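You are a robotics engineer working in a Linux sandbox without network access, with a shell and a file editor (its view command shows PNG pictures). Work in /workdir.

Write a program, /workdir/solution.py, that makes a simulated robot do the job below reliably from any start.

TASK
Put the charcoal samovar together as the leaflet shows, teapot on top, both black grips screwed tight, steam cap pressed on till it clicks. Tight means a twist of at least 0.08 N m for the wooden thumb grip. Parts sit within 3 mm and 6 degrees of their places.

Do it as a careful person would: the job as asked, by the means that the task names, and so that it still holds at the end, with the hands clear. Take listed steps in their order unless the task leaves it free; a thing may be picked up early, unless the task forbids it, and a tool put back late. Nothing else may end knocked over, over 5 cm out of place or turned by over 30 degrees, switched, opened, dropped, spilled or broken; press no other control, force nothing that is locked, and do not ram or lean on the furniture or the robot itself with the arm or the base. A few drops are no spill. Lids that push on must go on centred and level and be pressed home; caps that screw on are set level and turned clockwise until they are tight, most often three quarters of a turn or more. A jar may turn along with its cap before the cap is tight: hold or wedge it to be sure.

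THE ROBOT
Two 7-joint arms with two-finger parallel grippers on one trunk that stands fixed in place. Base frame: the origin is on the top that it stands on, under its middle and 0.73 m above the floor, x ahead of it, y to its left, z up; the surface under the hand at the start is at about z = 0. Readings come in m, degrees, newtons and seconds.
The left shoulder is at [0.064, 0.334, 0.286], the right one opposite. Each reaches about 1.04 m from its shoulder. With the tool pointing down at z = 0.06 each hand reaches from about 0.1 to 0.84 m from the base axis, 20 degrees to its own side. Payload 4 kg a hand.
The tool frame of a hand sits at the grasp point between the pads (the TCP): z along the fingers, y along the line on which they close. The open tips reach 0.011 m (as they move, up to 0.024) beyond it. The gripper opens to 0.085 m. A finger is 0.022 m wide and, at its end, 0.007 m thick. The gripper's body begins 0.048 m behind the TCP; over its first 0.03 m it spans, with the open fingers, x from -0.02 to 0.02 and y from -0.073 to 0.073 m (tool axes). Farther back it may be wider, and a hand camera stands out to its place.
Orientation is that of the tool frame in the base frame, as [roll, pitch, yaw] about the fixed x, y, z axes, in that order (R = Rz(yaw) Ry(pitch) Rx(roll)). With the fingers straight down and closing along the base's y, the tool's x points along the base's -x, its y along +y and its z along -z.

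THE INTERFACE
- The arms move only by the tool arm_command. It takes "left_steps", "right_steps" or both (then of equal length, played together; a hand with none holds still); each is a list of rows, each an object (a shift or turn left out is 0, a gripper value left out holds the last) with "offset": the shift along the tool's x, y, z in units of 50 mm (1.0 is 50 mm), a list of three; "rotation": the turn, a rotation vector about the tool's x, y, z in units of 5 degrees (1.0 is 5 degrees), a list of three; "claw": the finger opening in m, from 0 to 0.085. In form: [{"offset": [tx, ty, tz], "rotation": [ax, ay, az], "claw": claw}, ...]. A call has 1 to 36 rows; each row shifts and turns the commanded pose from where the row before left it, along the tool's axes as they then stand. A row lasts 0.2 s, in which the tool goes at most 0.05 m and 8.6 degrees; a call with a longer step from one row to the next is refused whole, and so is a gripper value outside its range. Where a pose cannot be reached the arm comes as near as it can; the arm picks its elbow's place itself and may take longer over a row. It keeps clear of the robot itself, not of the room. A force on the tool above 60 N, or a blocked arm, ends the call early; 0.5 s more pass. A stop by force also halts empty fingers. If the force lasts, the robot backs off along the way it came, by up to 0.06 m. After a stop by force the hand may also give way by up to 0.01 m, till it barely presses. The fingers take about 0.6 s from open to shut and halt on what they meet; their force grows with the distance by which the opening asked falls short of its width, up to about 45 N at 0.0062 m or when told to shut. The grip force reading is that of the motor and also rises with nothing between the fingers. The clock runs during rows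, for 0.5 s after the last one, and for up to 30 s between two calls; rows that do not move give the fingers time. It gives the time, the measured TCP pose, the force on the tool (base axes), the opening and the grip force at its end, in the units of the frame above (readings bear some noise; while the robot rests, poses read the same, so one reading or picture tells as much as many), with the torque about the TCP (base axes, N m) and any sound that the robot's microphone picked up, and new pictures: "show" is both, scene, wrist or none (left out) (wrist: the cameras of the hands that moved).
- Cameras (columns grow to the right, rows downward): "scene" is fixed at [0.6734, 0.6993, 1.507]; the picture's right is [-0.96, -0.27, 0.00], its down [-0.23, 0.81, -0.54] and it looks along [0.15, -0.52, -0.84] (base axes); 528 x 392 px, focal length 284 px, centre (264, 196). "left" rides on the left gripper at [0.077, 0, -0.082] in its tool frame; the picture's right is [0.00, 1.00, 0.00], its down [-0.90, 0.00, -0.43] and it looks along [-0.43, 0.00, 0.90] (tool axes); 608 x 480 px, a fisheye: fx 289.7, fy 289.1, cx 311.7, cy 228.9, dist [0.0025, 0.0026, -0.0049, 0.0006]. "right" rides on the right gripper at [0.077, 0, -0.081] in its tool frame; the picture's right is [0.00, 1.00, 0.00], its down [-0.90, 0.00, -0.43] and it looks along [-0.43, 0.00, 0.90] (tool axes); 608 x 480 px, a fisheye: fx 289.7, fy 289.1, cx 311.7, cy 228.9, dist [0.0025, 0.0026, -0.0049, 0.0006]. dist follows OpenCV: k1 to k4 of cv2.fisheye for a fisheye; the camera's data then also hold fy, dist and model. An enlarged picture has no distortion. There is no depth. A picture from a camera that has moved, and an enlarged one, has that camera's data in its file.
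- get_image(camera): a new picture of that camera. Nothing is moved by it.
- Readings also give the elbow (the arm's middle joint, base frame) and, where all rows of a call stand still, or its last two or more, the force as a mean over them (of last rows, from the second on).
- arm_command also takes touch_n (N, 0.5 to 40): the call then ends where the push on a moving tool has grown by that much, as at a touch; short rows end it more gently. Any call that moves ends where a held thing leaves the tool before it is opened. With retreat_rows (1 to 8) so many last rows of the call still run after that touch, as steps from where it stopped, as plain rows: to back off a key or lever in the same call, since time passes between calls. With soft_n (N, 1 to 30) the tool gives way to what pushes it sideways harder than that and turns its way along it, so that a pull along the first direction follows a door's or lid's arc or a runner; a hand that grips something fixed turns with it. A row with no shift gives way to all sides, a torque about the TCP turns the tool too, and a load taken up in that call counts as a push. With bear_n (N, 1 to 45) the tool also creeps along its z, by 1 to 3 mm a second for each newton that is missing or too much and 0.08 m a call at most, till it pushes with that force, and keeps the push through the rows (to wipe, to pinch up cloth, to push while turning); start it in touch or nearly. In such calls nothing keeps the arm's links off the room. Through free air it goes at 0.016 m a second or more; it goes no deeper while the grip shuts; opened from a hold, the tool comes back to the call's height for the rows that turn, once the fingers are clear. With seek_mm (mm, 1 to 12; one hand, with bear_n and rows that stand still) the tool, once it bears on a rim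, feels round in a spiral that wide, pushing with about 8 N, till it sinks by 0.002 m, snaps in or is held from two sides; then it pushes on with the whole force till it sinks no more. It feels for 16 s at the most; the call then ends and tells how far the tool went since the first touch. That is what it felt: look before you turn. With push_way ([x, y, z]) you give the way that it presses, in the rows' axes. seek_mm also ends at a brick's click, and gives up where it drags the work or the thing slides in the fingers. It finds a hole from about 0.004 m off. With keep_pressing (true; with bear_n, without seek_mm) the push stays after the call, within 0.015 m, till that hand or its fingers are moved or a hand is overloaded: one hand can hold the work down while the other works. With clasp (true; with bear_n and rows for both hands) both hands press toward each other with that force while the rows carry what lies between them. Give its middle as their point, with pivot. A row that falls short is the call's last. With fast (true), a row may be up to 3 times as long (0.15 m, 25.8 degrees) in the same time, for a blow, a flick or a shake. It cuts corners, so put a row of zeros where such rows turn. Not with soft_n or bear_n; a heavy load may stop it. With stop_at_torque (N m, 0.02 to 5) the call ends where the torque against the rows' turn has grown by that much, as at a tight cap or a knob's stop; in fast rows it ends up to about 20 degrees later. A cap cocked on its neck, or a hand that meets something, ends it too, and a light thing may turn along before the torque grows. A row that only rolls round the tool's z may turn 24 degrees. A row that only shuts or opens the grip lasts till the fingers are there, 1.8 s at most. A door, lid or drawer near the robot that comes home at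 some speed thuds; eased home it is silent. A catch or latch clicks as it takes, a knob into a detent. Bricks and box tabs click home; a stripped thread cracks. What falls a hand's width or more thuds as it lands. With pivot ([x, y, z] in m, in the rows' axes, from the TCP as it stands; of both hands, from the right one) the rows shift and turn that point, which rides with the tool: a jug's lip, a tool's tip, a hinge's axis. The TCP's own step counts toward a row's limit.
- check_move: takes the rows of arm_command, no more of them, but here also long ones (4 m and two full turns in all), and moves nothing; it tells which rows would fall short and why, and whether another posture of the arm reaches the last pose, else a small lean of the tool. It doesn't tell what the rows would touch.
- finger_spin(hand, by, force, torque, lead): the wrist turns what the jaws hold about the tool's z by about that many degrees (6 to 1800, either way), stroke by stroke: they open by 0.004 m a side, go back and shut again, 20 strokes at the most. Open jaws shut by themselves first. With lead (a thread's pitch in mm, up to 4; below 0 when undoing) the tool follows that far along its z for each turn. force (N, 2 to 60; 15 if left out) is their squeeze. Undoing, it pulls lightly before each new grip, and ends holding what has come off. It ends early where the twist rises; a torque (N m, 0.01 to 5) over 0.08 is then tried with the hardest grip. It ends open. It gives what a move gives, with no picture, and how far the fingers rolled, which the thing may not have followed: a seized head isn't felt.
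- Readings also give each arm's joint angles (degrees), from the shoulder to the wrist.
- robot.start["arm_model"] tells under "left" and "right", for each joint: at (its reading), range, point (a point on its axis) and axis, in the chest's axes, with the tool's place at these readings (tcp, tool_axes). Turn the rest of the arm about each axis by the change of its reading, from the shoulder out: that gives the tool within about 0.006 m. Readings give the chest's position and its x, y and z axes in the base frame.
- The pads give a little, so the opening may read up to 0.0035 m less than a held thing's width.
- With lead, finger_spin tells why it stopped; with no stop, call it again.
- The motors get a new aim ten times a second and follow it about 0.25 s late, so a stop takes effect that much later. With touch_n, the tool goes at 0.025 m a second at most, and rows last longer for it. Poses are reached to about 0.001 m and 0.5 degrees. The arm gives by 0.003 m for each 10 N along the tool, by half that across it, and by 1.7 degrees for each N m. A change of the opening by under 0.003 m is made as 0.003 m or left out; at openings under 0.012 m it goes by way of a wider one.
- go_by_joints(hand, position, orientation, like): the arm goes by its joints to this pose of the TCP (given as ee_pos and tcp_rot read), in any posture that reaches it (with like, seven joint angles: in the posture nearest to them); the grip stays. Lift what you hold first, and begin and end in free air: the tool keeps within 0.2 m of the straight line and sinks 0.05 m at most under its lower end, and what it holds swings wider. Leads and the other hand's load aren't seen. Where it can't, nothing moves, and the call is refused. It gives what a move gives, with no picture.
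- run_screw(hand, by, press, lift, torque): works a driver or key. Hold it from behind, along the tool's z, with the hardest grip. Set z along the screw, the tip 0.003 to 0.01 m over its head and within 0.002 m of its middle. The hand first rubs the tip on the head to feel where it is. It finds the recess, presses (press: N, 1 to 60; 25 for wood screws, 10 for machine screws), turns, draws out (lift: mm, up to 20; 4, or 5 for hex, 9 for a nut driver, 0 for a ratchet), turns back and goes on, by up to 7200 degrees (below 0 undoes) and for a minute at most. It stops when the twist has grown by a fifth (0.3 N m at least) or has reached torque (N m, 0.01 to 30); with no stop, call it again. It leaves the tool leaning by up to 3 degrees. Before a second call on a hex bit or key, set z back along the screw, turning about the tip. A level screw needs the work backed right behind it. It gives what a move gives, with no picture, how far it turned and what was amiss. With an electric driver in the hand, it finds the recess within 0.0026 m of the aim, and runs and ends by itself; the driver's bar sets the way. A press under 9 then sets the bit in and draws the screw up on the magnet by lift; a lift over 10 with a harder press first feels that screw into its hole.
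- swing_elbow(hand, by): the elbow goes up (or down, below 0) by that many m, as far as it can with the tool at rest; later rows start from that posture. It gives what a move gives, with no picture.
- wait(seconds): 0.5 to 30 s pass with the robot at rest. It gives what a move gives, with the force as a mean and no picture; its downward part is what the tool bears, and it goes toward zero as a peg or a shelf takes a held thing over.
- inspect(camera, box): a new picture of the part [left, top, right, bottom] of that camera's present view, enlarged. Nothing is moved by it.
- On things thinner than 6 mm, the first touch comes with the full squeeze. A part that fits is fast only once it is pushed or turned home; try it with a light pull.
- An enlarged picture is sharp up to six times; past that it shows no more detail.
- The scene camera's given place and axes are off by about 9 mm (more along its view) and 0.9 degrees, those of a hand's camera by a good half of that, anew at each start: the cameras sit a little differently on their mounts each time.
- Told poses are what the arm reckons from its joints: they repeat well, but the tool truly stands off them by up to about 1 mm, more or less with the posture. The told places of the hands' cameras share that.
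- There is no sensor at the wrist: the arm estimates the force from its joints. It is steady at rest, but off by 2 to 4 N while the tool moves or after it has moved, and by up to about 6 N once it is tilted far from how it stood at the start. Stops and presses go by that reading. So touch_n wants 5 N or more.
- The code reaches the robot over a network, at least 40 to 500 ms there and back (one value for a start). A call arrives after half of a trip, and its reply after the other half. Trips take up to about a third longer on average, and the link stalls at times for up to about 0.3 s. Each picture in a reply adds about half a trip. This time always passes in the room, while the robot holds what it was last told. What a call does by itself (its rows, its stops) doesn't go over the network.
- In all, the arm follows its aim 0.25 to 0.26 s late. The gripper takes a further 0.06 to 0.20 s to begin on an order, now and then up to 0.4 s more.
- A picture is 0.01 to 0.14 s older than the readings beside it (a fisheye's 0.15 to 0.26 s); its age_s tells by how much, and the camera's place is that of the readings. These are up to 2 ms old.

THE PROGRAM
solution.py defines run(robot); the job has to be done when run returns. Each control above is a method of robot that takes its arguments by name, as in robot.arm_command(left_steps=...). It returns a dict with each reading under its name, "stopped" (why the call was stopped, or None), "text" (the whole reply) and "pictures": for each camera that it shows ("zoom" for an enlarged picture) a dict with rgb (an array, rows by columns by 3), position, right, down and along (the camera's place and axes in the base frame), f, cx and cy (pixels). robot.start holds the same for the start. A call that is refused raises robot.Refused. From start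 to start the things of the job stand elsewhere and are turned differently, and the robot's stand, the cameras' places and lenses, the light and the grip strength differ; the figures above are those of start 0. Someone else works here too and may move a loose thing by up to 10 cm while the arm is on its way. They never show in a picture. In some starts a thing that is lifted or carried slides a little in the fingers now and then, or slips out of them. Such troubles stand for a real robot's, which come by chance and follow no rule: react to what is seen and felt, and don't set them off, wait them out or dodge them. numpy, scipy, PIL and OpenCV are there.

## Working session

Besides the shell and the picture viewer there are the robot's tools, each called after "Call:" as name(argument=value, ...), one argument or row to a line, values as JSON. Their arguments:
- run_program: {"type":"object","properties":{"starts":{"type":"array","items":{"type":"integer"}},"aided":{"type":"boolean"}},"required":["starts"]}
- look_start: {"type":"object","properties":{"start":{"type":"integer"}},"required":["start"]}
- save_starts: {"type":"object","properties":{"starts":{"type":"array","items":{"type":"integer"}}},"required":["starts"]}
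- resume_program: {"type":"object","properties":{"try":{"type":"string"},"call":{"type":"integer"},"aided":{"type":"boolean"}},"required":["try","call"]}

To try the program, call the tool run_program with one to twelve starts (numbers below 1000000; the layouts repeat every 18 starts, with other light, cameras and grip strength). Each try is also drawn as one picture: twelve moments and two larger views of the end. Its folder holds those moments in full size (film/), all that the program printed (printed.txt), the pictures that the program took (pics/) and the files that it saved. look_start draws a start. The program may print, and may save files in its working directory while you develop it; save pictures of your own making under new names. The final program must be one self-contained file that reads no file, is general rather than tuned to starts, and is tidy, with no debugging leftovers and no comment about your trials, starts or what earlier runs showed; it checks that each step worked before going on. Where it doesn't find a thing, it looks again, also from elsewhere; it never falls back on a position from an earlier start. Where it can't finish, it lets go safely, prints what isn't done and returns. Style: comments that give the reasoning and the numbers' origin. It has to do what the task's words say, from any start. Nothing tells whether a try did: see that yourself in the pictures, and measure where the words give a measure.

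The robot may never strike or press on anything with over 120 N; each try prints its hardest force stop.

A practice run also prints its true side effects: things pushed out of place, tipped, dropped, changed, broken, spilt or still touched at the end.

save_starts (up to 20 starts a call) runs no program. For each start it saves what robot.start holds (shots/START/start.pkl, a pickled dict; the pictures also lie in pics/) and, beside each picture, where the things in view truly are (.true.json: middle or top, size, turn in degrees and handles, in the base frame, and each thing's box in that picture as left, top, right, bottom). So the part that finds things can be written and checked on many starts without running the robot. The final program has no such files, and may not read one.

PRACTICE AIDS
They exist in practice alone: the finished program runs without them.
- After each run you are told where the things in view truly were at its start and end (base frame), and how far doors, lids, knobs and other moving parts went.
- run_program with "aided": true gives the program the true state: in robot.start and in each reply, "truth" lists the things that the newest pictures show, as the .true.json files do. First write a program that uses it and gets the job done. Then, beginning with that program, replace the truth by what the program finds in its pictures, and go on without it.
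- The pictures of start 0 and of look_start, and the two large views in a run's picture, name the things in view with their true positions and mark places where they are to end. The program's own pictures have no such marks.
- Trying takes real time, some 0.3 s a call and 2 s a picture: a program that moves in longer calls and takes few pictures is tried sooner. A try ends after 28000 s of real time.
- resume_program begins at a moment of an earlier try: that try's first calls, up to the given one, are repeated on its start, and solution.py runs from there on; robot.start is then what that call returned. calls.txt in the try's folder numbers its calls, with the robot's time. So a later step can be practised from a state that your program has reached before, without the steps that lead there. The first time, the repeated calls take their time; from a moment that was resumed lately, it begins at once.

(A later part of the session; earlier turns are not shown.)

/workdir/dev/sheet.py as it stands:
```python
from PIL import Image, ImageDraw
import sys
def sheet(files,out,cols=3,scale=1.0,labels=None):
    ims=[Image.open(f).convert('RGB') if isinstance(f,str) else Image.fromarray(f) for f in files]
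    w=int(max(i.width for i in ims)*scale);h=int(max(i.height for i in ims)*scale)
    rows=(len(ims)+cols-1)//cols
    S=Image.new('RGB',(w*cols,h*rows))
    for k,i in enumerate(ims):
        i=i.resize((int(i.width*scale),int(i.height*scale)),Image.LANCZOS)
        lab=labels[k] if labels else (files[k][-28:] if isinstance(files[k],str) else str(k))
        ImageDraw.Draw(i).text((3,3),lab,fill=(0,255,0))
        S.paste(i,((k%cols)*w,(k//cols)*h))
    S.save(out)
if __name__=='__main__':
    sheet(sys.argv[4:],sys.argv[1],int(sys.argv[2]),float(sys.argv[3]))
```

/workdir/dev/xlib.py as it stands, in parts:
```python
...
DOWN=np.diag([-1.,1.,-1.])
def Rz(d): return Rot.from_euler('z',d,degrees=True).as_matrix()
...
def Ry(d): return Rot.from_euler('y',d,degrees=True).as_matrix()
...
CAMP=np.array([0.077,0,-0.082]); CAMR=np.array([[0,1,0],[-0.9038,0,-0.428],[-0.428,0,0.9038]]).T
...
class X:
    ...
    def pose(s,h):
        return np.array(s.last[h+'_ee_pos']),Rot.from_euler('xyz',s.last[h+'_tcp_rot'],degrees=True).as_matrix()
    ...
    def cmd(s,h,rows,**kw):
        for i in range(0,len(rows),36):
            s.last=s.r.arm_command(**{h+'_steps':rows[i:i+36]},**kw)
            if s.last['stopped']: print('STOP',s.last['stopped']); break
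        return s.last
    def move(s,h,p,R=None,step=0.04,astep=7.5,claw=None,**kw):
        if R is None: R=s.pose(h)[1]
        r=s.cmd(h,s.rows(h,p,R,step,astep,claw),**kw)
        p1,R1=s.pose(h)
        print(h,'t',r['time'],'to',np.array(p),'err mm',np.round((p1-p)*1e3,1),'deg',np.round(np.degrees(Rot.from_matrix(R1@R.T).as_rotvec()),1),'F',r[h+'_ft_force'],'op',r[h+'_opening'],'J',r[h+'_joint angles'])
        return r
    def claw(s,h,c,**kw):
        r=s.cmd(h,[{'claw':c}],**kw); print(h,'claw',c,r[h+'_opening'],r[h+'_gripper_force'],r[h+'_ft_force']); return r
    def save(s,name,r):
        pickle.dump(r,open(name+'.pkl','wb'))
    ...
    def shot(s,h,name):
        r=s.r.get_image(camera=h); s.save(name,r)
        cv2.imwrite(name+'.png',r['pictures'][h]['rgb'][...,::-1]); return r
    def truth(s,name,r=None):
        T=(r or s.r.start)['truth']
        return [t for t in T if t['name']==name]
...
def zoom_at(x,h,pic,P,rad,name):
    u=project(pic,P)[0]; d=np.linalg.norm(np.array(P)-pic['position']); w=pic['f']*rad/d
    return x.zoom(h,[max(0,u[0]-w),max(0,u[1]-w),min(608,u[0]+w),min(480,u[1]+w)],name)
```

View /workdir/viz/a.png

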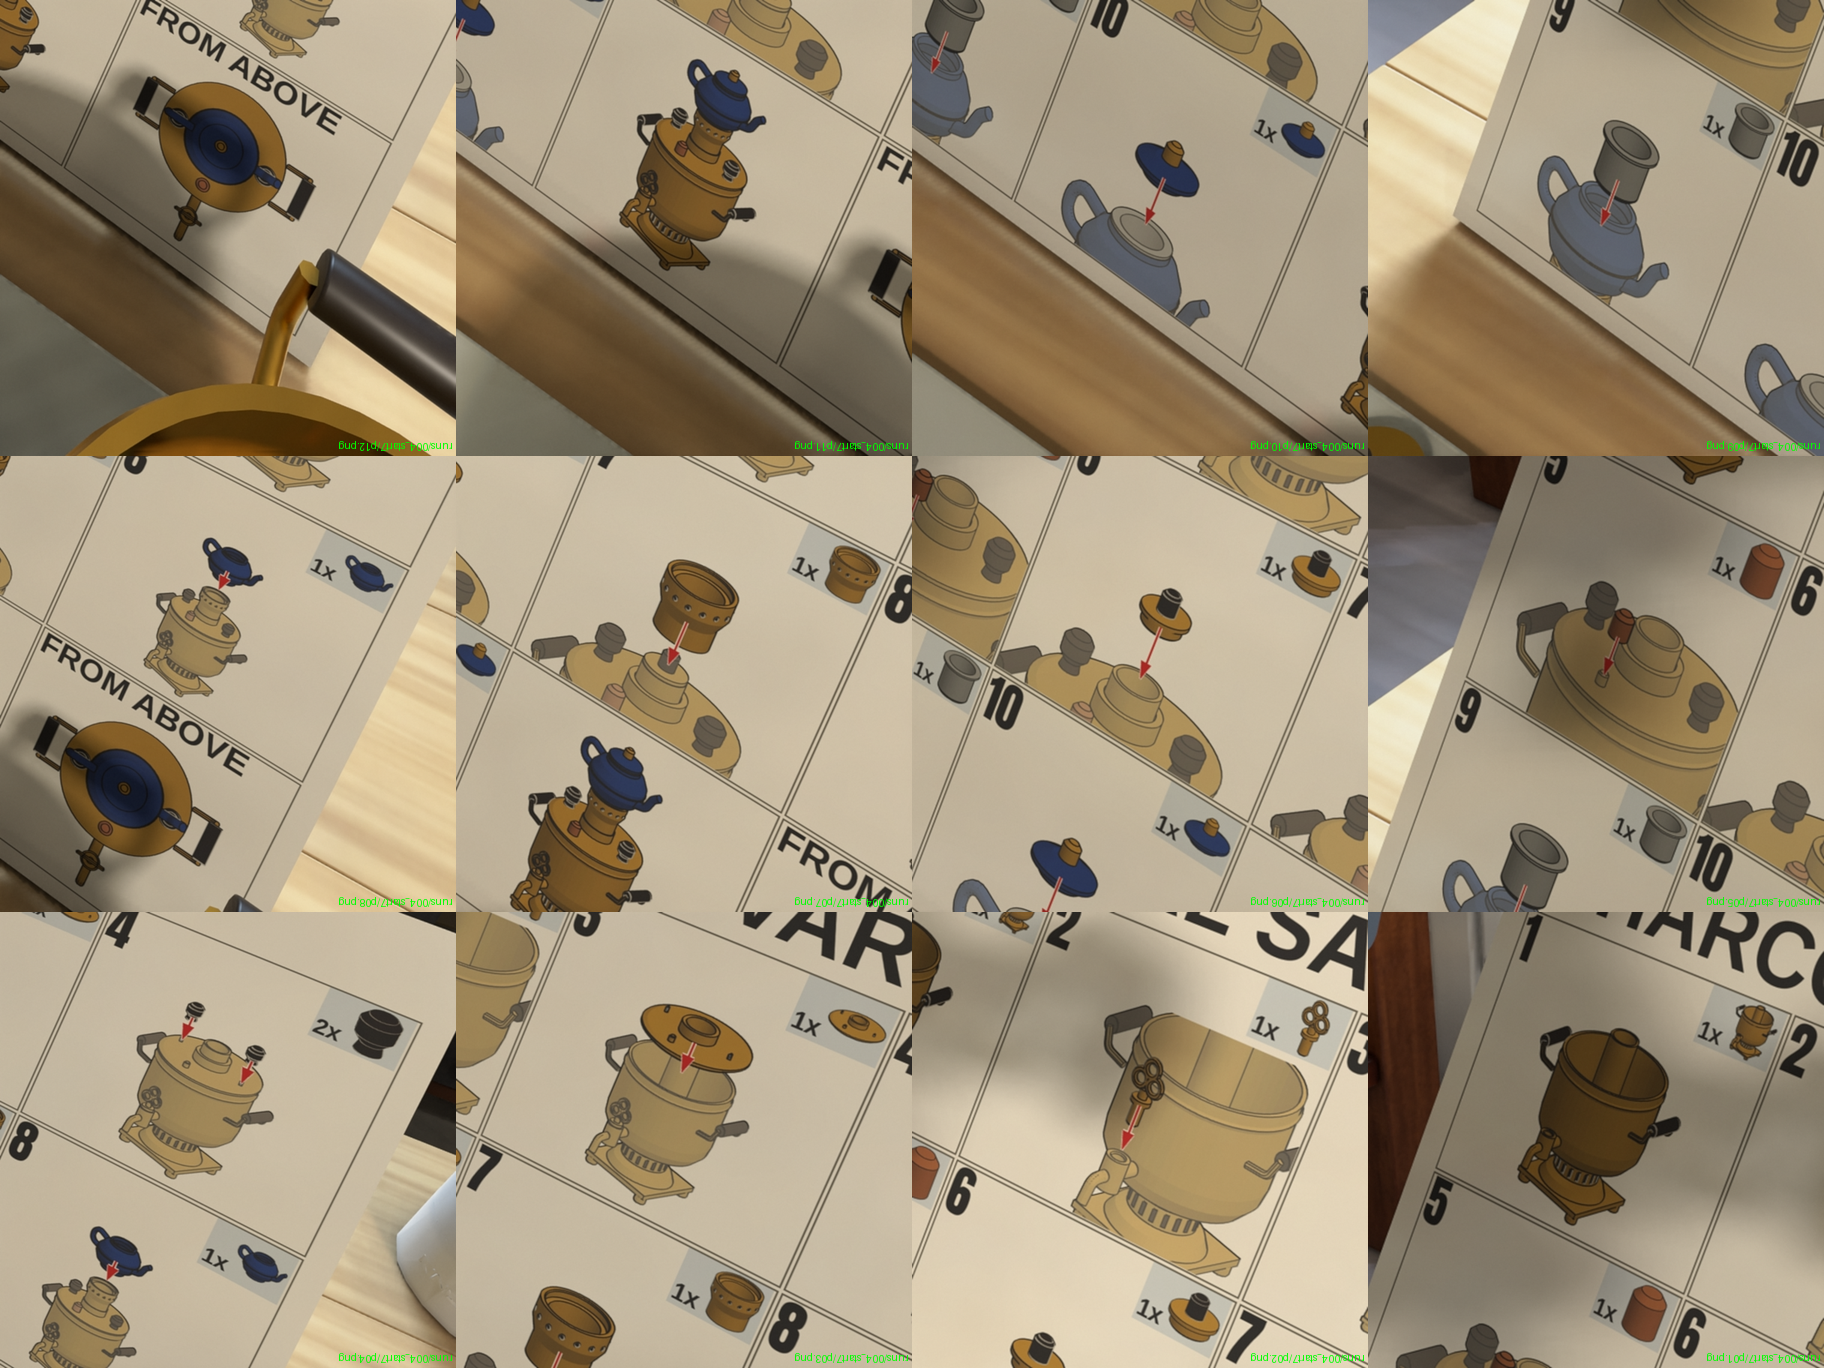

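```bash
cd /workdir
cat >> dev/xlib.py <<'E'
def hat(a): return np.array([[0,-a[2],a[1]],[a[2],0,-a[0]],[-a[1],a[0],0]])
class Kin:
    def __init__(s,start,h):
        m=start['arm_model'][h]; C=np.array(start['chest axes']).T; c=np.array(start['chest position'])
        s.at=np.radians(m['at']); s.lo,s.hi=np.radians(m['range']).T
        s.pt=np.array(m['point'])@C.T+c; ax=np.array(m['axis'])@C.T; s.ax=ax/np.linalg.norm(ax,axis=1)[:,None]
        s.tcp=C@m['tcp']+c; s.R=Rot.from_matrix(C@np.array(m['tool_axes']).T).as_matrix()
        s.K=np.array([hat(a) for a in s.ax]); s.K2=s.K@s.K
    def fk(s,q):
        q=np.atleast_2d(q); n=len(q); R=np.tile(np.eye(3),(n,1,1)); t=np.zeros((n,3)); P=[];A=[]
        for i in range(7):
            P.append(R@s.pt[i]+t); A.append(R@s.ax[i]); d=(q[:,i]-s.at[i])[:,None,None]
            R=R@(np.eye(3)+np.sin(d)*s.K[i]+(1-np.cos(d))*s.K2[i]); t=P[-1]-R@s.pt[i]
        return R@s.tcp+t,R@s.R,np.stack(P,1),np.stack(A,1)
    def ik(s,p,Rt,q,it=60,margin=8):
        q=np.array(q,float); lo=s.lo+np.radians(margin); hi=s.hi-np.radians(margin)
        for k in range(it):
            x,R,P,A=s.fk(q)
            e=np.c_[p-x,0.3*Rot.from_matrix(Rt@R.transpose(0,2,1)).as_rotvec()]
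            J=np.concatenate([np.cross(A,x[:,None]-P),0.3*A],2).transpose(0,2,1)
            for _ in range(2):
                dq=(J.transpose(0,2,1)@np.linalg.solve(J@J.transpose(0,2,1)+1e-4*np.eye(6),e[...,None]))[...,0]
                st=((q<=lo)&(dq<0))|((q>=hi)&(dq>0)); J=J*~st[:,None,:]
            dq*=np.minimum(1,0.4/(np.abs(dq).max(1,keepdims=True)+1e-9))
            q=np.clip(q+dq,lo,hi)
        return q,np.linalg.norm(e,axis=1),P
    def best(s,p,R,q0):
        rng=np.random.default_rng(0); Q=rng.uniform(s.lo,s.hi,(80,7)); Q[0]=q0; Q[1:20]=q0+rng.normal(0,.5,(19,7))
        q,e,P=s.ik(p,R,Q)
        m=np.minimum(q-s.lo,s.hi-q).min(1)
        c=np.abs(q-q0).sum(1)*0.15-P[:,3,2]*6-np.minimum(m,0.5)*2+1e3*np.maximum(e-1e-3,0)
        i=np.argmin(c); return q[i],e[i]
def go(x,h,p,R):
    K=Kin(x.r.start,h); q,e=K.best(np.array(p),R,np.radians(x.last[h+'_joint angles']))
    if e>2e-3: print('unreachable',h,p,e); return None
    try:
        x.last=r=x.r.go_by_joints(hand=h,position=list(map(float,p)),orientation=Rot.from_matrix(R).as_euler('xyz',degrees=True).tolist(),like=np.degrees(q).tolist())
    except x.r.Refused as ex:
        print('refused',ex); return None
    p1,R1=x.pose(h)
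    print('go',h,r['time'],np.array(p),'err',np.round((p1-p)*1e3,1),'want',np.round(np.degrees(q)),'got',r[h+'_joint angles'],r['stopped'])
    return r
def tool_R(az,tilt):
    # az: heading (deg) in which the camera looks; tilt>0 swings the fingers toward that heading
    return Rz(az)@Ry(-tilt)@DOWN
def view_pose(P,az,elev,dist,tilt):
    R=tool_R(az,tilt); e=np.radians(elev); a=np.radians(az)
    eye=np.array(P)-dist*np.array([np.cos(a)*np.cos(e),np.sin(a)*np.cos(e),-np.sin(e)])
    return eye-R@CAMP,R
E
cat > dev/k.py <<'E'
exec(open('dev/xlib.py').read())
for s in [0,7]:
  d=pickle.load(open(f'shots/{s}/start.pkl','rb'))
  for h in ['left','right']:
    K=Kin(d,h); x,R,P,A=K.fk(np.zeros(7)); print(h,x,R[0].tolist(),'\n',np.c_[P[0],A[0]]) if s==0 else print(x,P[0,3])
t=time.time();print(K.best(np.array([.5,-.1,.1]),DOWN,K.at),time.time()-t)
E
python3 dev/k.py
cat > dev/e1.py <<'E'
def run(robot):
    x=X(robot)
    T=robot.start['truth']
    go(x,'left',[0.35,0.4,0.42],DOWN)
    c=np.array(x.truth('charcoal samovar')[0]['centre'])
    for name,az,k in [('ring cover',0,0),('chimney damper',0,0),('tap key',30,0),('steam cap',0,0),('wooden thumb grip',30,0)]:
        t=x.truth(name)[k]; P=np.array(t['centre'])
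        for j,(elev,tilt) in enumerate([(85,0),(45,5)]):
            p,R=view_pose(P,az,elev,0.34 if j==0 else 0.22,tilt)
            if name in('tap key','wooden thumb grip') and j==1: p,R=view_pose(P,75,elev,0.22,tilt)
            if name in('chimney damper','tap key') and j==0: p,R=view_pose(P,az,75,0.33,10)
            if go(x,'right',p+[0,0,max(0,0.3-p[2])],R) is None: continue
            x.move('right',p,R)
            pic=x.shot('right','f_%s_%d'%(name.split()[-1],j))['pictures']['right']
            zoom_at(x,'right',pic,P,max(t['size'])*0.7,'z_%s_%d'%(name.split()[-1],j))
            x.move('right',p+[0,0,max(0,0.3-p[2])],R)
E
cat dev/xlib.py dev/e1.py > solution.py
```

```text
left [[0.0598 0.3287 1.3305]] [[-0.9999998334660016, 0.0005740342257645691, -5.960433135776592e-05], [-0.0005740305653573915, -0.9999998333588026, -6.141072087409391e-05], [-5.963957328074831e-05, -6.137649593927869e-05, 0.9999999963380233]] 
 [[ 0.0599  0.3301  0.1576  0.      0.     -1.    ]
 [ 0.0598  0.3355  0.2859 -0.0005  1.      0.    ]
 [ 0.0599  0.3419  0.4963  0.      0.      1.    ]
 [ 0.0599  0.3355  0.7067 -0.0004  1.     -0.    ]
 [ 0.0599  0.3291  0.915  -0.0001  0.0001  1.    ]
 [ 0.0598  0.3289  1.021  -0.0005  1.     -0.    ]
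 [ 0.0598  0.3288  1.1885 -0.0001 -0.0001  1.    ]]
right [[ 0.0601 -0.3286  1.3306]] [[-0.9999999779192301, 0.00016846508089022813, 0.00012562267265656335], [-0.0001684776767021281, -0.9999999807812832, -0.00010026318737316988], [0.00012560577939642074, -0.0001002843497754228, 0.9999999870831187]] 
 [[ 0.0601 -0.3299  0.1576  0.      0.      1.    ]
 [ 0.0601 -0.3353  0.2859 -0.0004  1.      0.    ]
 [ 0.0602 -0.3416  0.4963  0.     -0.     -1.    ]
 [ 0.0602 -0.3352  0.7067 -0.0003  1.      0.    ]
 [ 0.0602 -0.3289  0.9152 -0.     -0.     -1.    ]
 [ 0.0602 -0.3287  1.0211 -0.0002  1.      0.    ]
 [ 0.0601 -0.3285  1.1885 -0.0001  0.0001 -1.    ]]
[[0.0601 0.3288 1.3305]] [0.06   0.3353 0.7067]
[[ 0.0599 -0.3287  1.3306]] [ 0.0599 -0.3354  0.7067]
(array([ 0.1053,  0.7657, -0.6243,  1.6075,  0.5247,  0.9417,  2.2291]), np.float64(3.1837049161894797e-16)) 0.029462814331054688
```

```bash
cd /workdir; cat > dev/e1.py <<'E'
def views(x,h,name,P,rad,L):
    for j,(az,elev,dist,tilt) in enumerate(L):
        p,R=view_pose(P,az,elev,dist,tilt)
        up=p+[0,0,max(0,0.32-p[2])]
        if go(x,h,up,R) is None: continue
        x.move(h,p,R)
        pic=x.shot(h,'f_%s_%d'%(name,j))['pictures'][h]
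        zoom_at(x,h,pic,P,rad,'z_%s_%d'%(name,j))
        x.move(h,up,R)
def run(robot):
    x=X(robot)
    go(x,'left',[0.35,0.45,0.42],DOWN)
    C=lambda n,k=0: np.array(x.truth(n)[k]['centre'])
    views(x,'right','cover',C('ring cover'),0.09,[(0,88,0.22,0),(50,40,0.22,5)])
    views(x,'right','damper',C('chimney damper'),0.03,[(40,40,0.2,5)])
    views(x,'right','key',C('tap key'),0.04,[(50,40,0.2,5)])
    views(x,'right','cap',C('steam cap'),0.02,[(50,40,0.2,5)])
    views(x,'right','grip',C('wooden thumb grip',1),0.02,[(50,40,0.2,5)])
    views(x,'right','body',C('charcoal samovar')+[0,0,0.05],0.13,[(45,88,0.26,0),(45,45,0.33,5)])
    go(x,'right',[0.4,-0.35,0.42],DOWN)
    views(x,'left','pot',C('brewing teapot'),0.08,[(-20,60,0.25,-15)])
    views(x,'left','crown',C('teapot crown'),0.04,[(-50,40,0.2,5)])
    views(x,'left','lid',C('teapot cover'),0.035,[(-50,40,0.2,5)])
    views(x,'left','inf',C('leaf infuser'),0.035,[(170,40,0.2,5)])
E
cat dev/xlib.py dev/e1.py > solution.py
```

```text
(no output)
```

Call:
run_program(
  starts=[0],
  aided=true,
)

```text
start 0: the program ran to its end; ended at 160 s after 62 calls; force stops 0; side effects: none; picture: runs/005_start0/film.png
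truly, at the start (base frame, m): charcoal samovar middle [0.456, -0.102, 0.112], turned 135.0 degrees; tap key middle [0.663, -0.082, 0.042], turned -48.0 degrees; ring cover middle [0.615, -0.321, 0.025], turned -44.0 degrees; chimney damper middle [0.732, -0.212, 0.025], turned -117.0 degrees; teapot crown middle [0.595, 0.001, 0.035], turned -75.0 degrees; brewing teapot middle [0.218, -0.003, 0.045], turned 83.0 degrees; leaf infuser middle [0.187, 0.269, 0.031], turned -49.0 degrees; teapot cover middle [0.367, 0.19, 0.027], turned -37.0 degrees; wooden thumb grip middle [0.617, -0.129, 0.025], turned -60.0 degrees; wooden thumb grip middle [0.7, -0.109, 0.025], turned -17.0 degrees; steam cap middle [0.67, -0.2, 0.021], turned -177.0 degrees; samovar leaflet middle [0.35, -0.463, 0.133], turned 147.0 degrees; samovar board middle [0.48, -0.078, 0.018], turned 135.0 degrees
truly, at the end (base frame, m): charcoal samovar middle [0.456, -0.102, 0.112], turned 135.0 degrees; ring cover middle [0.615, -0.321, 0.025], turned -44.0 degrees; chimney damper middle [0.732, -0.212, 0.025], turned -117.0 degrees; teapot crown middle [0.595, 0.001, 0.035], turned -75.0 degrees; brewing teapot middle [0.218, -0.003, 0.045], turned 83.0 degrees; leaf infuser middle [0.187, 0.269, 0.031], turned -49.0 degrees; teapot cover middle [0.367, 0.19, 0.027], turned -37.0 degrees; wooden thumb grip middle [0.617, -0.129, 0.025], turned -60.0 degrees; steam cap middle [0.67, -0.2, 0.021], turned -177.0 degrees; samovar leaflet middle [0.35, -0.463, 0.133], turned 147.0 degrees
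9.  120.  108.  -12.   73. -140.] got [119.8, 12.7, 115.9, 107.8, -15.2, 74.5, -135.3] None
right t 87.5 to [ 0.3503 -0.2077  0.3204] err mm [-0.1  0.5  0.4] deg [-0.1 -0.   0.3] F [0.4, -0.9, 0.2] op 0.0851 J [119.8, 12.7, 115.8, 107.7, -15.1, 74.5, -134.9]
right t 89.0 to [ 0.3503 -0.2077  0.3204] err mm [ 0.3 -1.  -0.8] deg [ 0.3  0.1 -0.1] F [0.2, -0.3, 0.2] op 0.0851 J [119.6, 12.4, 116.0, 107.9, -15.3, 74.4, -134.8]
go right 92.2 [ 0.4  -0.35  0.42] err [ 0.2  0.  -0.1] want [  69.   16.   96.   84.  -16.   98. -155.] got [68.4, 16.9, 97.4, 83.7, -17.0, 98.1, -153.2] None
go left 107.8 [0.1505 0.0216 0.32  ] err [-0.1 -0.2 -0.1] want [ 53.  10. -13.  95.  -8.  86. 136.] got [51.7, 10.3, -14.4, 95.0, -8.1, 85.4, 135.4] None
left t 109.5 to [0.1505 0.0216 0.1624] err mm [-0.9  0.  -0.4] deg [0.2 0.2 0.2] F [-2.4, 0.4, -1.3] op 0.0851 J [53.0, 21.6, -13.8, 112.9, -7.0, 56.8, 137.9]
left t 111.7 to [0.1505 0.0216 0.32  ] err mm [0.7 0.6 1. ] deg [-0.1  0.   0.2] F [-2.1, 0.3, -1.3] op 0.0851 J [50.1, 10.4, -16.0, 94.9, -8.0, 85.6, 135.1]
go left 123.4 [0.5504 0.0541 0.32  ] err [ 0.1 -0.1  0.1] want [ 56.  40.  61.  62. 142. -91.  44.] got [55.0, 39.1, 58.4, 62.0, 143.8, -90.5, 43.6] None
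left t 125.3 to [0.5504 0.0541 0.0886] err mm [-0.1  1.1 -0.1] deg [-0.1 -0.1  0.1] F [-0.3, 1.4, -0.9] op 0.0851 J [56.0, 52.1, 51.7, 85.9, 131.6, -60.8, 57.0]
left t 128.5 to [0.5504 0.0541 0.32  ] err mm [ 0.5 -1.6 -1.5] deg [ 0.1 -0.2 -0.4] F [-2.4, -0.8, -0.9] op 0.0851 J [54.8, 39.1, 57.4, 61.7, 144.5, -90.2, 43.5]
go left 133.2 [0.3224 0.2431 0.32  ] err [-0.  -0.1 -0.1] want [110.  25. 127. 112. 156. -82.  72.] got [108.3, 26.2, 126.5, 112.3, 154.3, -82.8, 73.6] None
left t 135.2 to [0.3224 0.2431 0.0806] err mm [-0.5  0.3 -0.1] deg [-0.2  0.2 -0.4] F [-2.4, -0.8, 0.2] op 0.0851 J [62.4, 31.5, 66.0, 140.7, 120.2, -38.5, 102.1]
left t 137.8 to [0.3224 0.2431 0.32  ] err mm [-0.2 -1.2  0.7] deg [ 0.1 -0.2  0.1] F [-3.3, 0.4, -3.0] op 0.0851 J [110.9, 24.7, 127.0, 112.2, 155.5, -81.8, 71.5]
go left 155.1 [0.2553 0.257  0.32  ] err [-0.3  0.2 -0.5] want [147.  15. 145. 114.  -8.  84.  11.] got [138.8, 17.2, 140.3, 114.1, -9.7, 84.5, 14.7] None
left t 157.2 to [0.2553 0.257  0.0846] err mm [ 0.9 -0.9  0.4] deg [-0.3  0.1  0. ] F [-1.8, 0.9, -1.2] op 0.0851 J [159.8, -22.3, 136.9, 143.3, 29.9, 28.4, -38.7]
left t 160.0 to [0.2553 0.257  0.32  ] err mm [-0.4 -1.3  0.3] deg [ 0.1 -0.4 -0.1] F [-2.4, -0.5, -2.3] op 0.0851 J [137.8, 18.3, 139.9, 114.3, -10.4, 84.5, 15.5]
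```

```bash
cd /workdir; python3 dev/sheet.py viz/a.png 4 0.8 runs/005_start0/z_*.png runs/005_start0/f_cover_0.png; cat runs/005_start0/calls.txt | head -20
```

```text
1 15.9 s go_by_joints
2 19.7 s go_by_joints
3 21.2 s arm_command
4 21.4 s get_image
5 21.7 s inspect
6 23.4 s arm_command
7 39.3 s go_by_joints
8 41.2 s arm_command
9 41.4 s get_image
10 41.7 s inspect
11 43.9 s arm_command
12 46.4 s go_by_joints
13 48.5 s arm_command
14 48.8 s get_image
15 49.1 s inspect
16 51.4 s arm_command
17 57.9 s go_by_joints
18 59.8 s arm_command
19 60.0 s get_image
20 60.3 s inspect
```

View /workdir/viz/a.png

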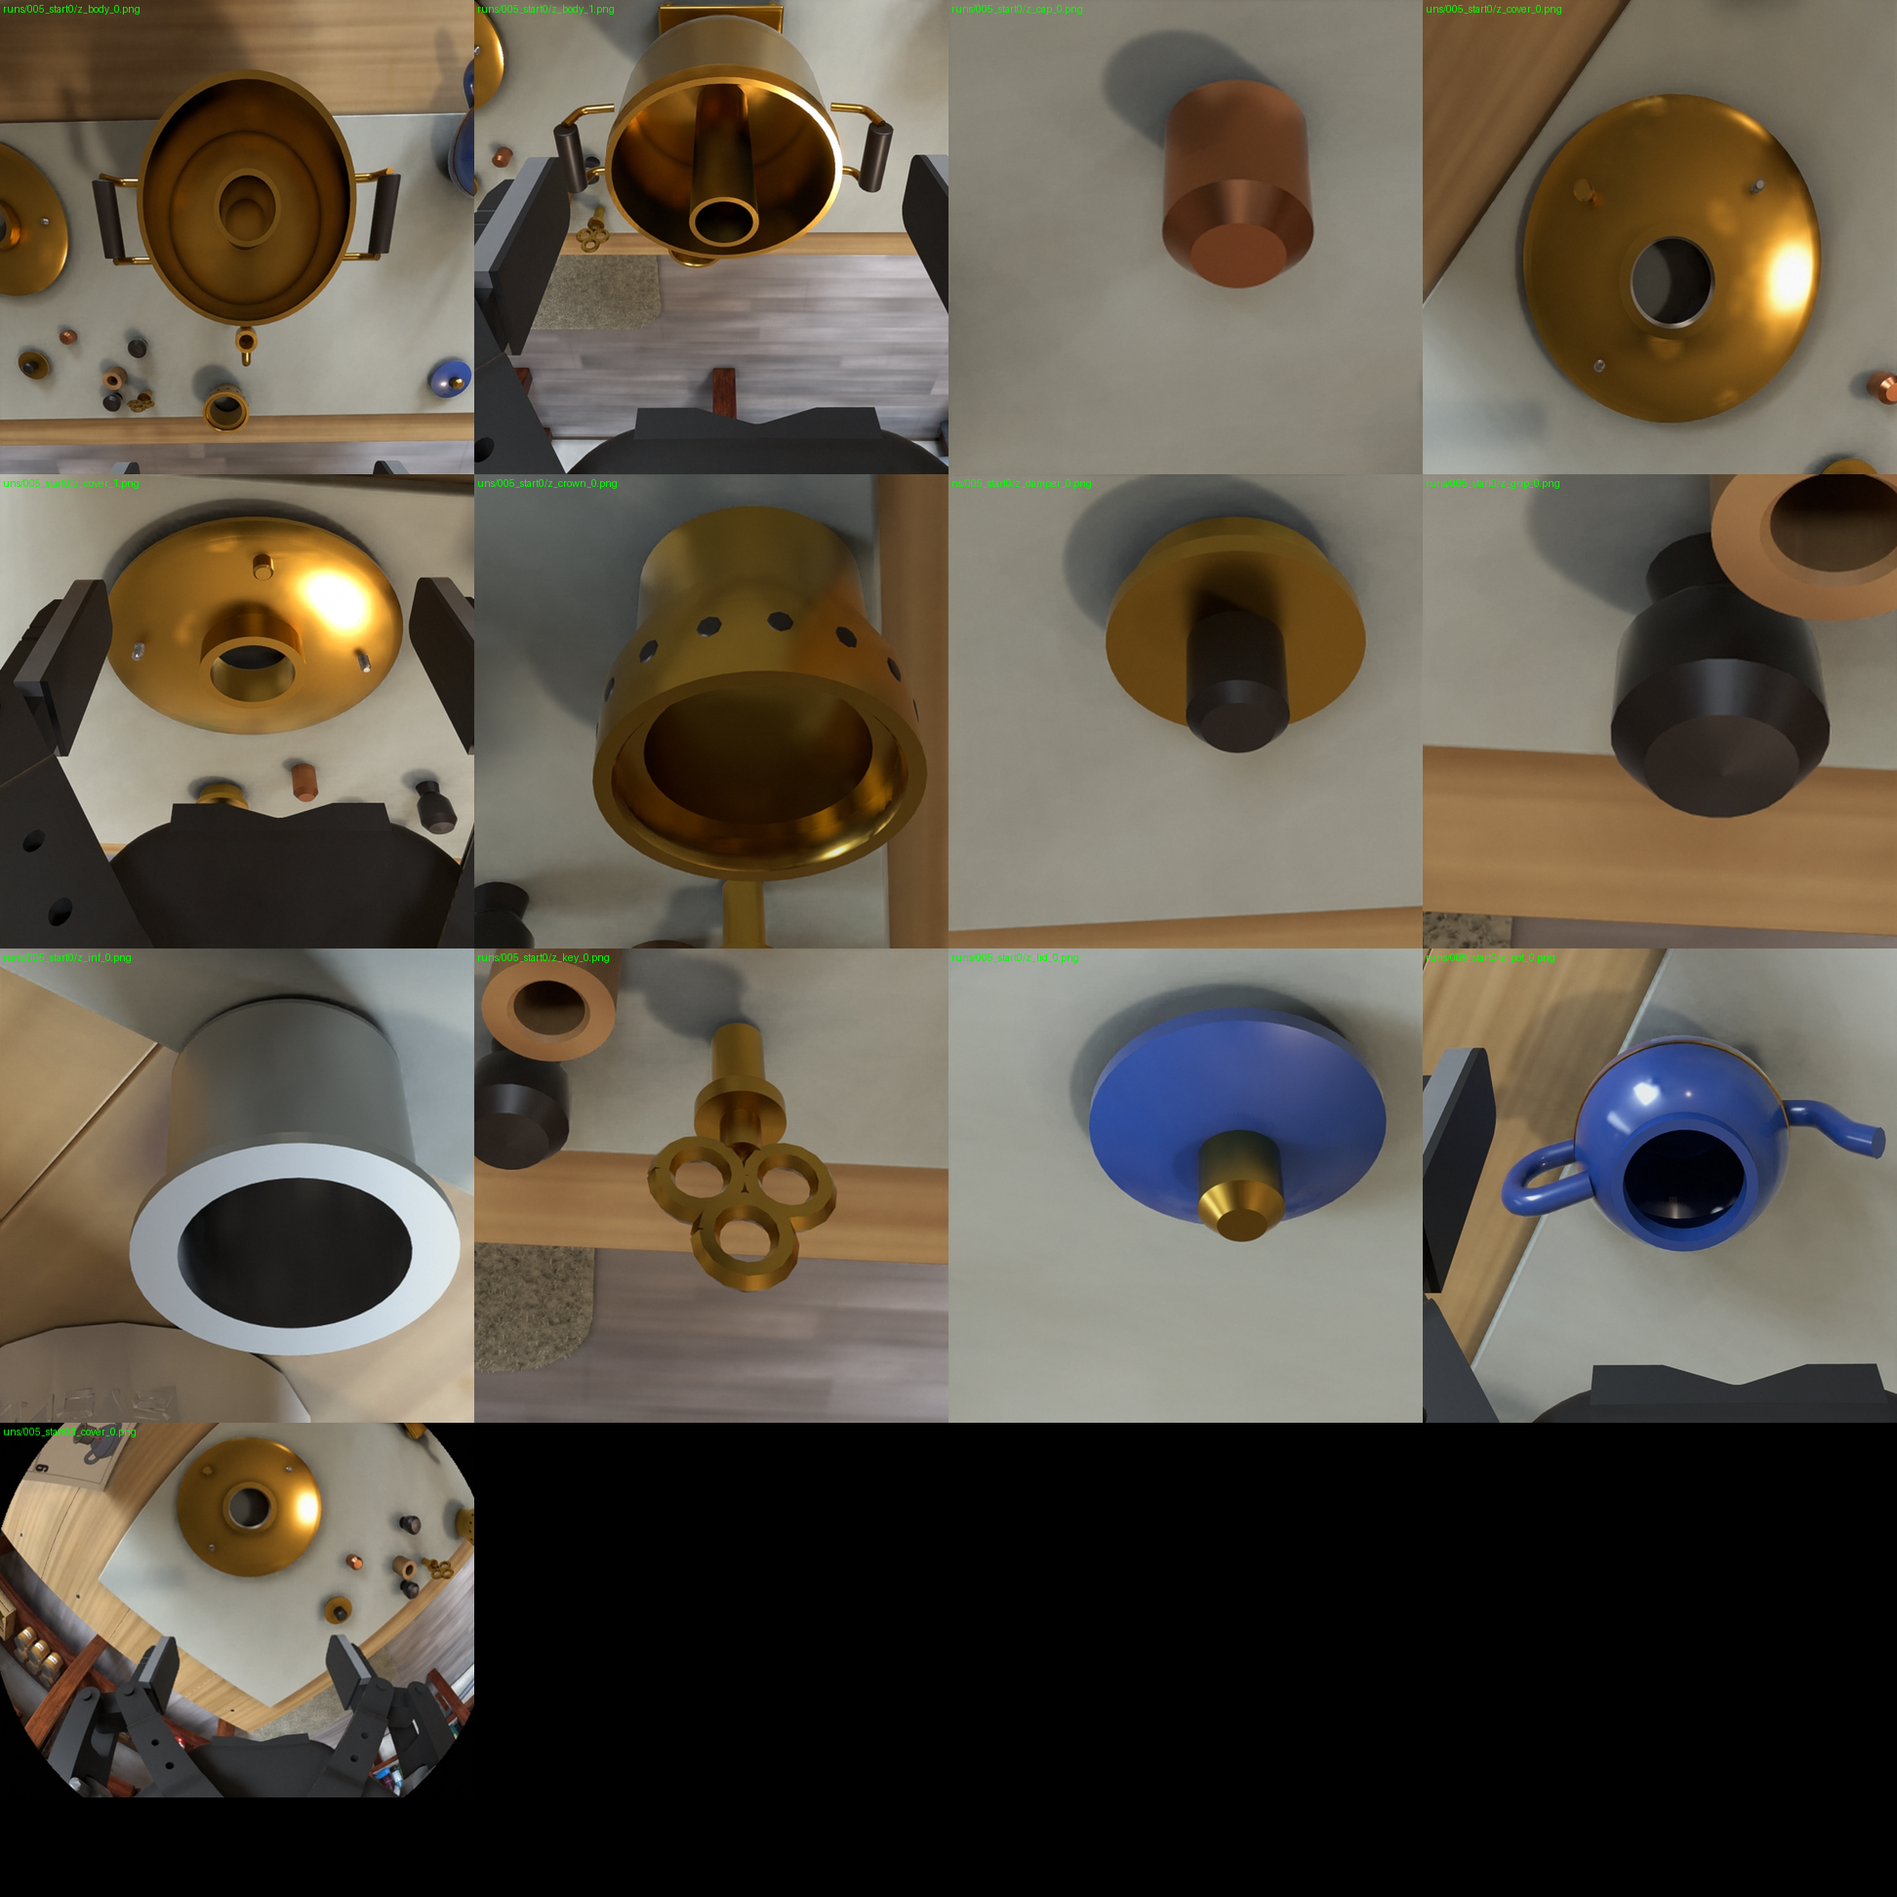

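```bash
cd /workdir
cat > dev/e1.py <<'E'
import io,contextlib
def quiet(f):
    def g(*a,**k):
        b=io.StringIO()
        with contextlib.redirect_stdout(b): r=f(*a,**k)
        for l in b.getvalue().splitlines():
            if any(w in l for w in('STOP','refused','unreach')): print(l)
        return r
    return g
go=quiet(go); X.move=quiet(X.move)
def snap(x,h,P,rad,name):
    pic=x.r.get_image(camera=h)['pictures'][h]
    r=zoom_at(x,h,pic,P,rad,name); r['state']={k:v for k,v in x.last.items() if k!='pictures'}; x.save(name,r)
def show(x,h,name,P,az,tip,width,rad,tilt=0):
    o='left' if h=='right' else 'right'; sg=1 if h=='right' else -1
    R=tool_R(az,tilt); p=np.array([P[0],P[1],0.012+tip])-R[:,2]*0.0235
    go(x,h,[p[0],p[1],0.33],R); x.move(h,p+[0,0,0.08],R,claw=min(0.085,width+0.02)); 
    x.move(h,p,R,step=0.015)
    r=x.claw(h,0.0); x.cmd(h,[{}]*2)
    off=R.T@(P-p)
    x.move(h,p+[0,0,0.03],R,step=0.01); x.move(h,[p[0],p[1],0.36],R)
    snap(x,h,x.pose(h)[0]+R@off,rad*1.2,'own_'+name)
    Q=np.array([0.48,0,0.42])
    for j,tl in enumerate([0,55]):
        R2=tool_R(90*sg,tl); go(x,h,Q-R2@off,R2); snap(x,o,Q,rad,'s%d_%s'%(j,name))
    go(x,h,[p[0],p[1],0.33],R); x.move(h,p+[0,0,0.02],R); x.move(h,p+[0,0,0.0005],R,step=0.005)
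    x.claw(h,min(0.085,width+0.02)); x.move(h,p+[0,0,0.05],R,step=0.02); x.move(h,[p[0],p[1],0.33],R)
def viewer(x,o):
    sg=1 if o=='left' else -1
    R=tool_R(-90*sg,65); eye=np.array([0.48,0.22*sg,0.42]); go(x,o,eye-R@CAMP,R)
def run(robot):
    x=X(robot)
    C=lambda n,k=0: np.array(x.truth(n)[k]['centre'])
    go(x,'right',[0.45,-0.3,0.42],DOWN)
    viewer(x,'left')
    Q=np.array([0.48,0,0.42])
    for az in (90,0):
        R=tool_R(az,0); go(x,'right',Q,R)
        for c in (0.085,0.05,0.02):
            x.claw('right',c); snap(x,'left',Q+[0,0,0.03],0.075,'g%d_%d'%(az,c*1000))
        snap(x,'left',Q+[0,0,0.1],0.15,'gw%d'%az)
    show(x,'right','key',C('tap key'),x.truth('tap key')[0]['yaw']-90,0.04,0.01,0.04)
    show(x,'right','cap',C('steam cap'),90,0.007,0.016,0.017)
    g=sorted(x.truth('wooden thumb grip'),key=lambda t:t['centre'][0])[0]
    show(x,'right','grip',np.array(g['centre']),60,0.013,0.023,0.02)
    show(x,'right','damper',C('chimney damper'),0,0.013,0.016,0.025,tilt=5)
    show(x,'right','cover',C('ring cover'),30,0.016,0.045,0.085)
    go(x,'left',[0.4,0.3,0.42],DOWN)
    viewer(x,'right')
    show(x,'left','inf',C('leaf infuser'),-40,0.027,0.051,0.035)
    show(x,'left','crown',C('teapot crown'),-40,0.032,0.058,0.04)
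E
cat dev/xlib.py dev/e1.py > solution.py
```

```text
(no output)
```

Call:
run_program(
  starts=[11],
  aided=true,
)

```text
start 11: the program ran to its end; ended at 292 s after 164 calls; force stops 0; side effects: none; picture: runs/006_start11/film.png
truly, at the start (base frame, m): charcoal samovar middle [0.476, -0.045, 0.112], turned 131.0 degrees; tap key middle [0.701, -0.183, 0.042], turned 73.0 degrees; ring cover middle [0.572, -0.247, 0.025], turned 134.0 degrees; chimney damper middle [0.766, -0.361, 0.025], turned -1.0 degrees; teapot crown middle [0.28, 0.23, 0.035], turned 126.0 degrees; brewing teapot middle [0.203, 0.161, 0.045], turned 132.0 degrees; leaf infuser middle [0.263, 0.006, 0.031], turned -32.0 degrees; teapot cover middle [0.22, 0.34, 0.027], turned 53.0 degrees; wooden thumb grip middle [0.793, -0.184, 0.025], turned 92.0 degrees; wooden thumb grip middle [0.649, -0.159, 0.025], turned 165.0 degrees; steam cap middle [0.6, -0.423, 0.021], turned 168.0 degrees; samovar leaflet middle [0.403, -0.541, 0.133], turned 127.0 degrees; samovar board middle [0.449, -0.04, 0.018], turned 134.0 degrees
truly, at the end (base frame, m): charcoal samovar middle [0.476, -0.045, 0.112], turned 131.0 degrees; tap key middle [0.702, -0.182, 0.042], turned 74.0 degrees; ring cover middle [0.572, -0.246, 0.025], turned 134.0 degrees; chimney damper middle [0.766, -0.361, 0.025], turned 0.0 degrees; teapot crown middle [0.281, 0.23, 0.035], turned 126.0 degrees; brewing teapot middle [0.203, 0.161, 0.045], turned 132.0 degrees; leaf infuser middle [0.263, 0.006, 0.031], turned -31.0 degrees; teapot cover middle [0.22, 0.34, 0.027], turned 53.0 degrees; wooden thumb grip middle [0.648, -0.158, 0.025], turned 164.0 degrees
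right claw 0.085 0.0851 0.0 [0.1, 1.3, 1.2]
right claw 0.05 0.0499 0.1 [0.0, 1.2, 1.1]
right claw 0.02 0.02 0.1 [0.0, 1.1, 1.1]
right claw 0.085 0.0851 0.0 [-0.3, -0.2, 0.5]
right claw 0.05 0.0504 0.0 [-0.2, -0.3, 0.5]
right claw 0.02 0.0203 0.0 [-0.2, -0.3, 0.4]
unreachable right [np.float64(0.701), np.float64(-0.183), 0.33] 0.012351684257308945
right claw 0.0 0.0272 24.3 [-0.5, 0.2, 6.3]
STOP stopped in row 3 (right hand): the held thing left the tool; the commanded pose is now the measured one
unreachable right [0.48   0.     0.4535] 0.014394495971727676
unreachable right [np.float64(0.701), np.float64(-0.183), 0.33] 0.012351684257308945
right claw 0.03 0.0301 0.1 [0.5, 0.1, 0.6]
right claw 0.0 0.0157 27.5 [0.3, 1.3, 0.9]
unreachable right [0.48   0.     0.4415] 0.00795203703288232
right claw 0.036000000000000004 0.0355 0.2 [0.1, 1.0, 0.2]
right claw 0.0 0.0227 27.4 [0.6, 0.9, 0.8]
unreachable right [0.48   0.     0.4435] 0.009021373741554093
right claw 0.043 0.0435 0.1 [0.0, 1.7, 1.0]
unreachable right [np.float64(0.76395184004543), np.float64(-0.361), 0.33] 0.0220090990509326
right claw 0.0 0.0141 26.8 [2.5, 2.5, 2.1]
unreachable right [ 0.48   -0.      0.4435] 0.009021373741553991
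unreachable right [np.float64(0.76395184004543), np.float64(-0.361), 0.33] 0.0220090990509326
right claw 0.036000000000000004 0.0355 0.1 [0.4, 0.6, -0.2]
right claw 0.0 0.0483 26.3 [0.3, 0.4, 1.0]
unreachable right [0.48   0.     0.4465] 0.010628721159473793
right claw 0.065 0.0653 0.1 [1.5, 1.1, 0.1]
left claw 0.0 0.0504 26.6 [-0.9, -0.1, 2.0]
unreachable left [0.48   0.     0.4515] 0.013356037373084289
refused it found no way there; nothing moved
left claw 0.071 0.0712 0.0 [0.1, -1.2, 3.3]
left claw 0.0 0.056 26.7 [1.3, -0.1, 1.8]
unreachable left [0.48   0.     0.4525] 0.01389480986109293
refused it found no way there; nothing moved
left claw 0.078 0.0787 0.0 [0.4, -0.1, 2.0]
```

```bash
cd /workdir; python3 dev/sheet.py viz/a.png 4 0.6 runs/006_start11/g*.png runs/006_start11/own_*.png runs/006_start11/s1_cover.png
```

```text
(no output)
```

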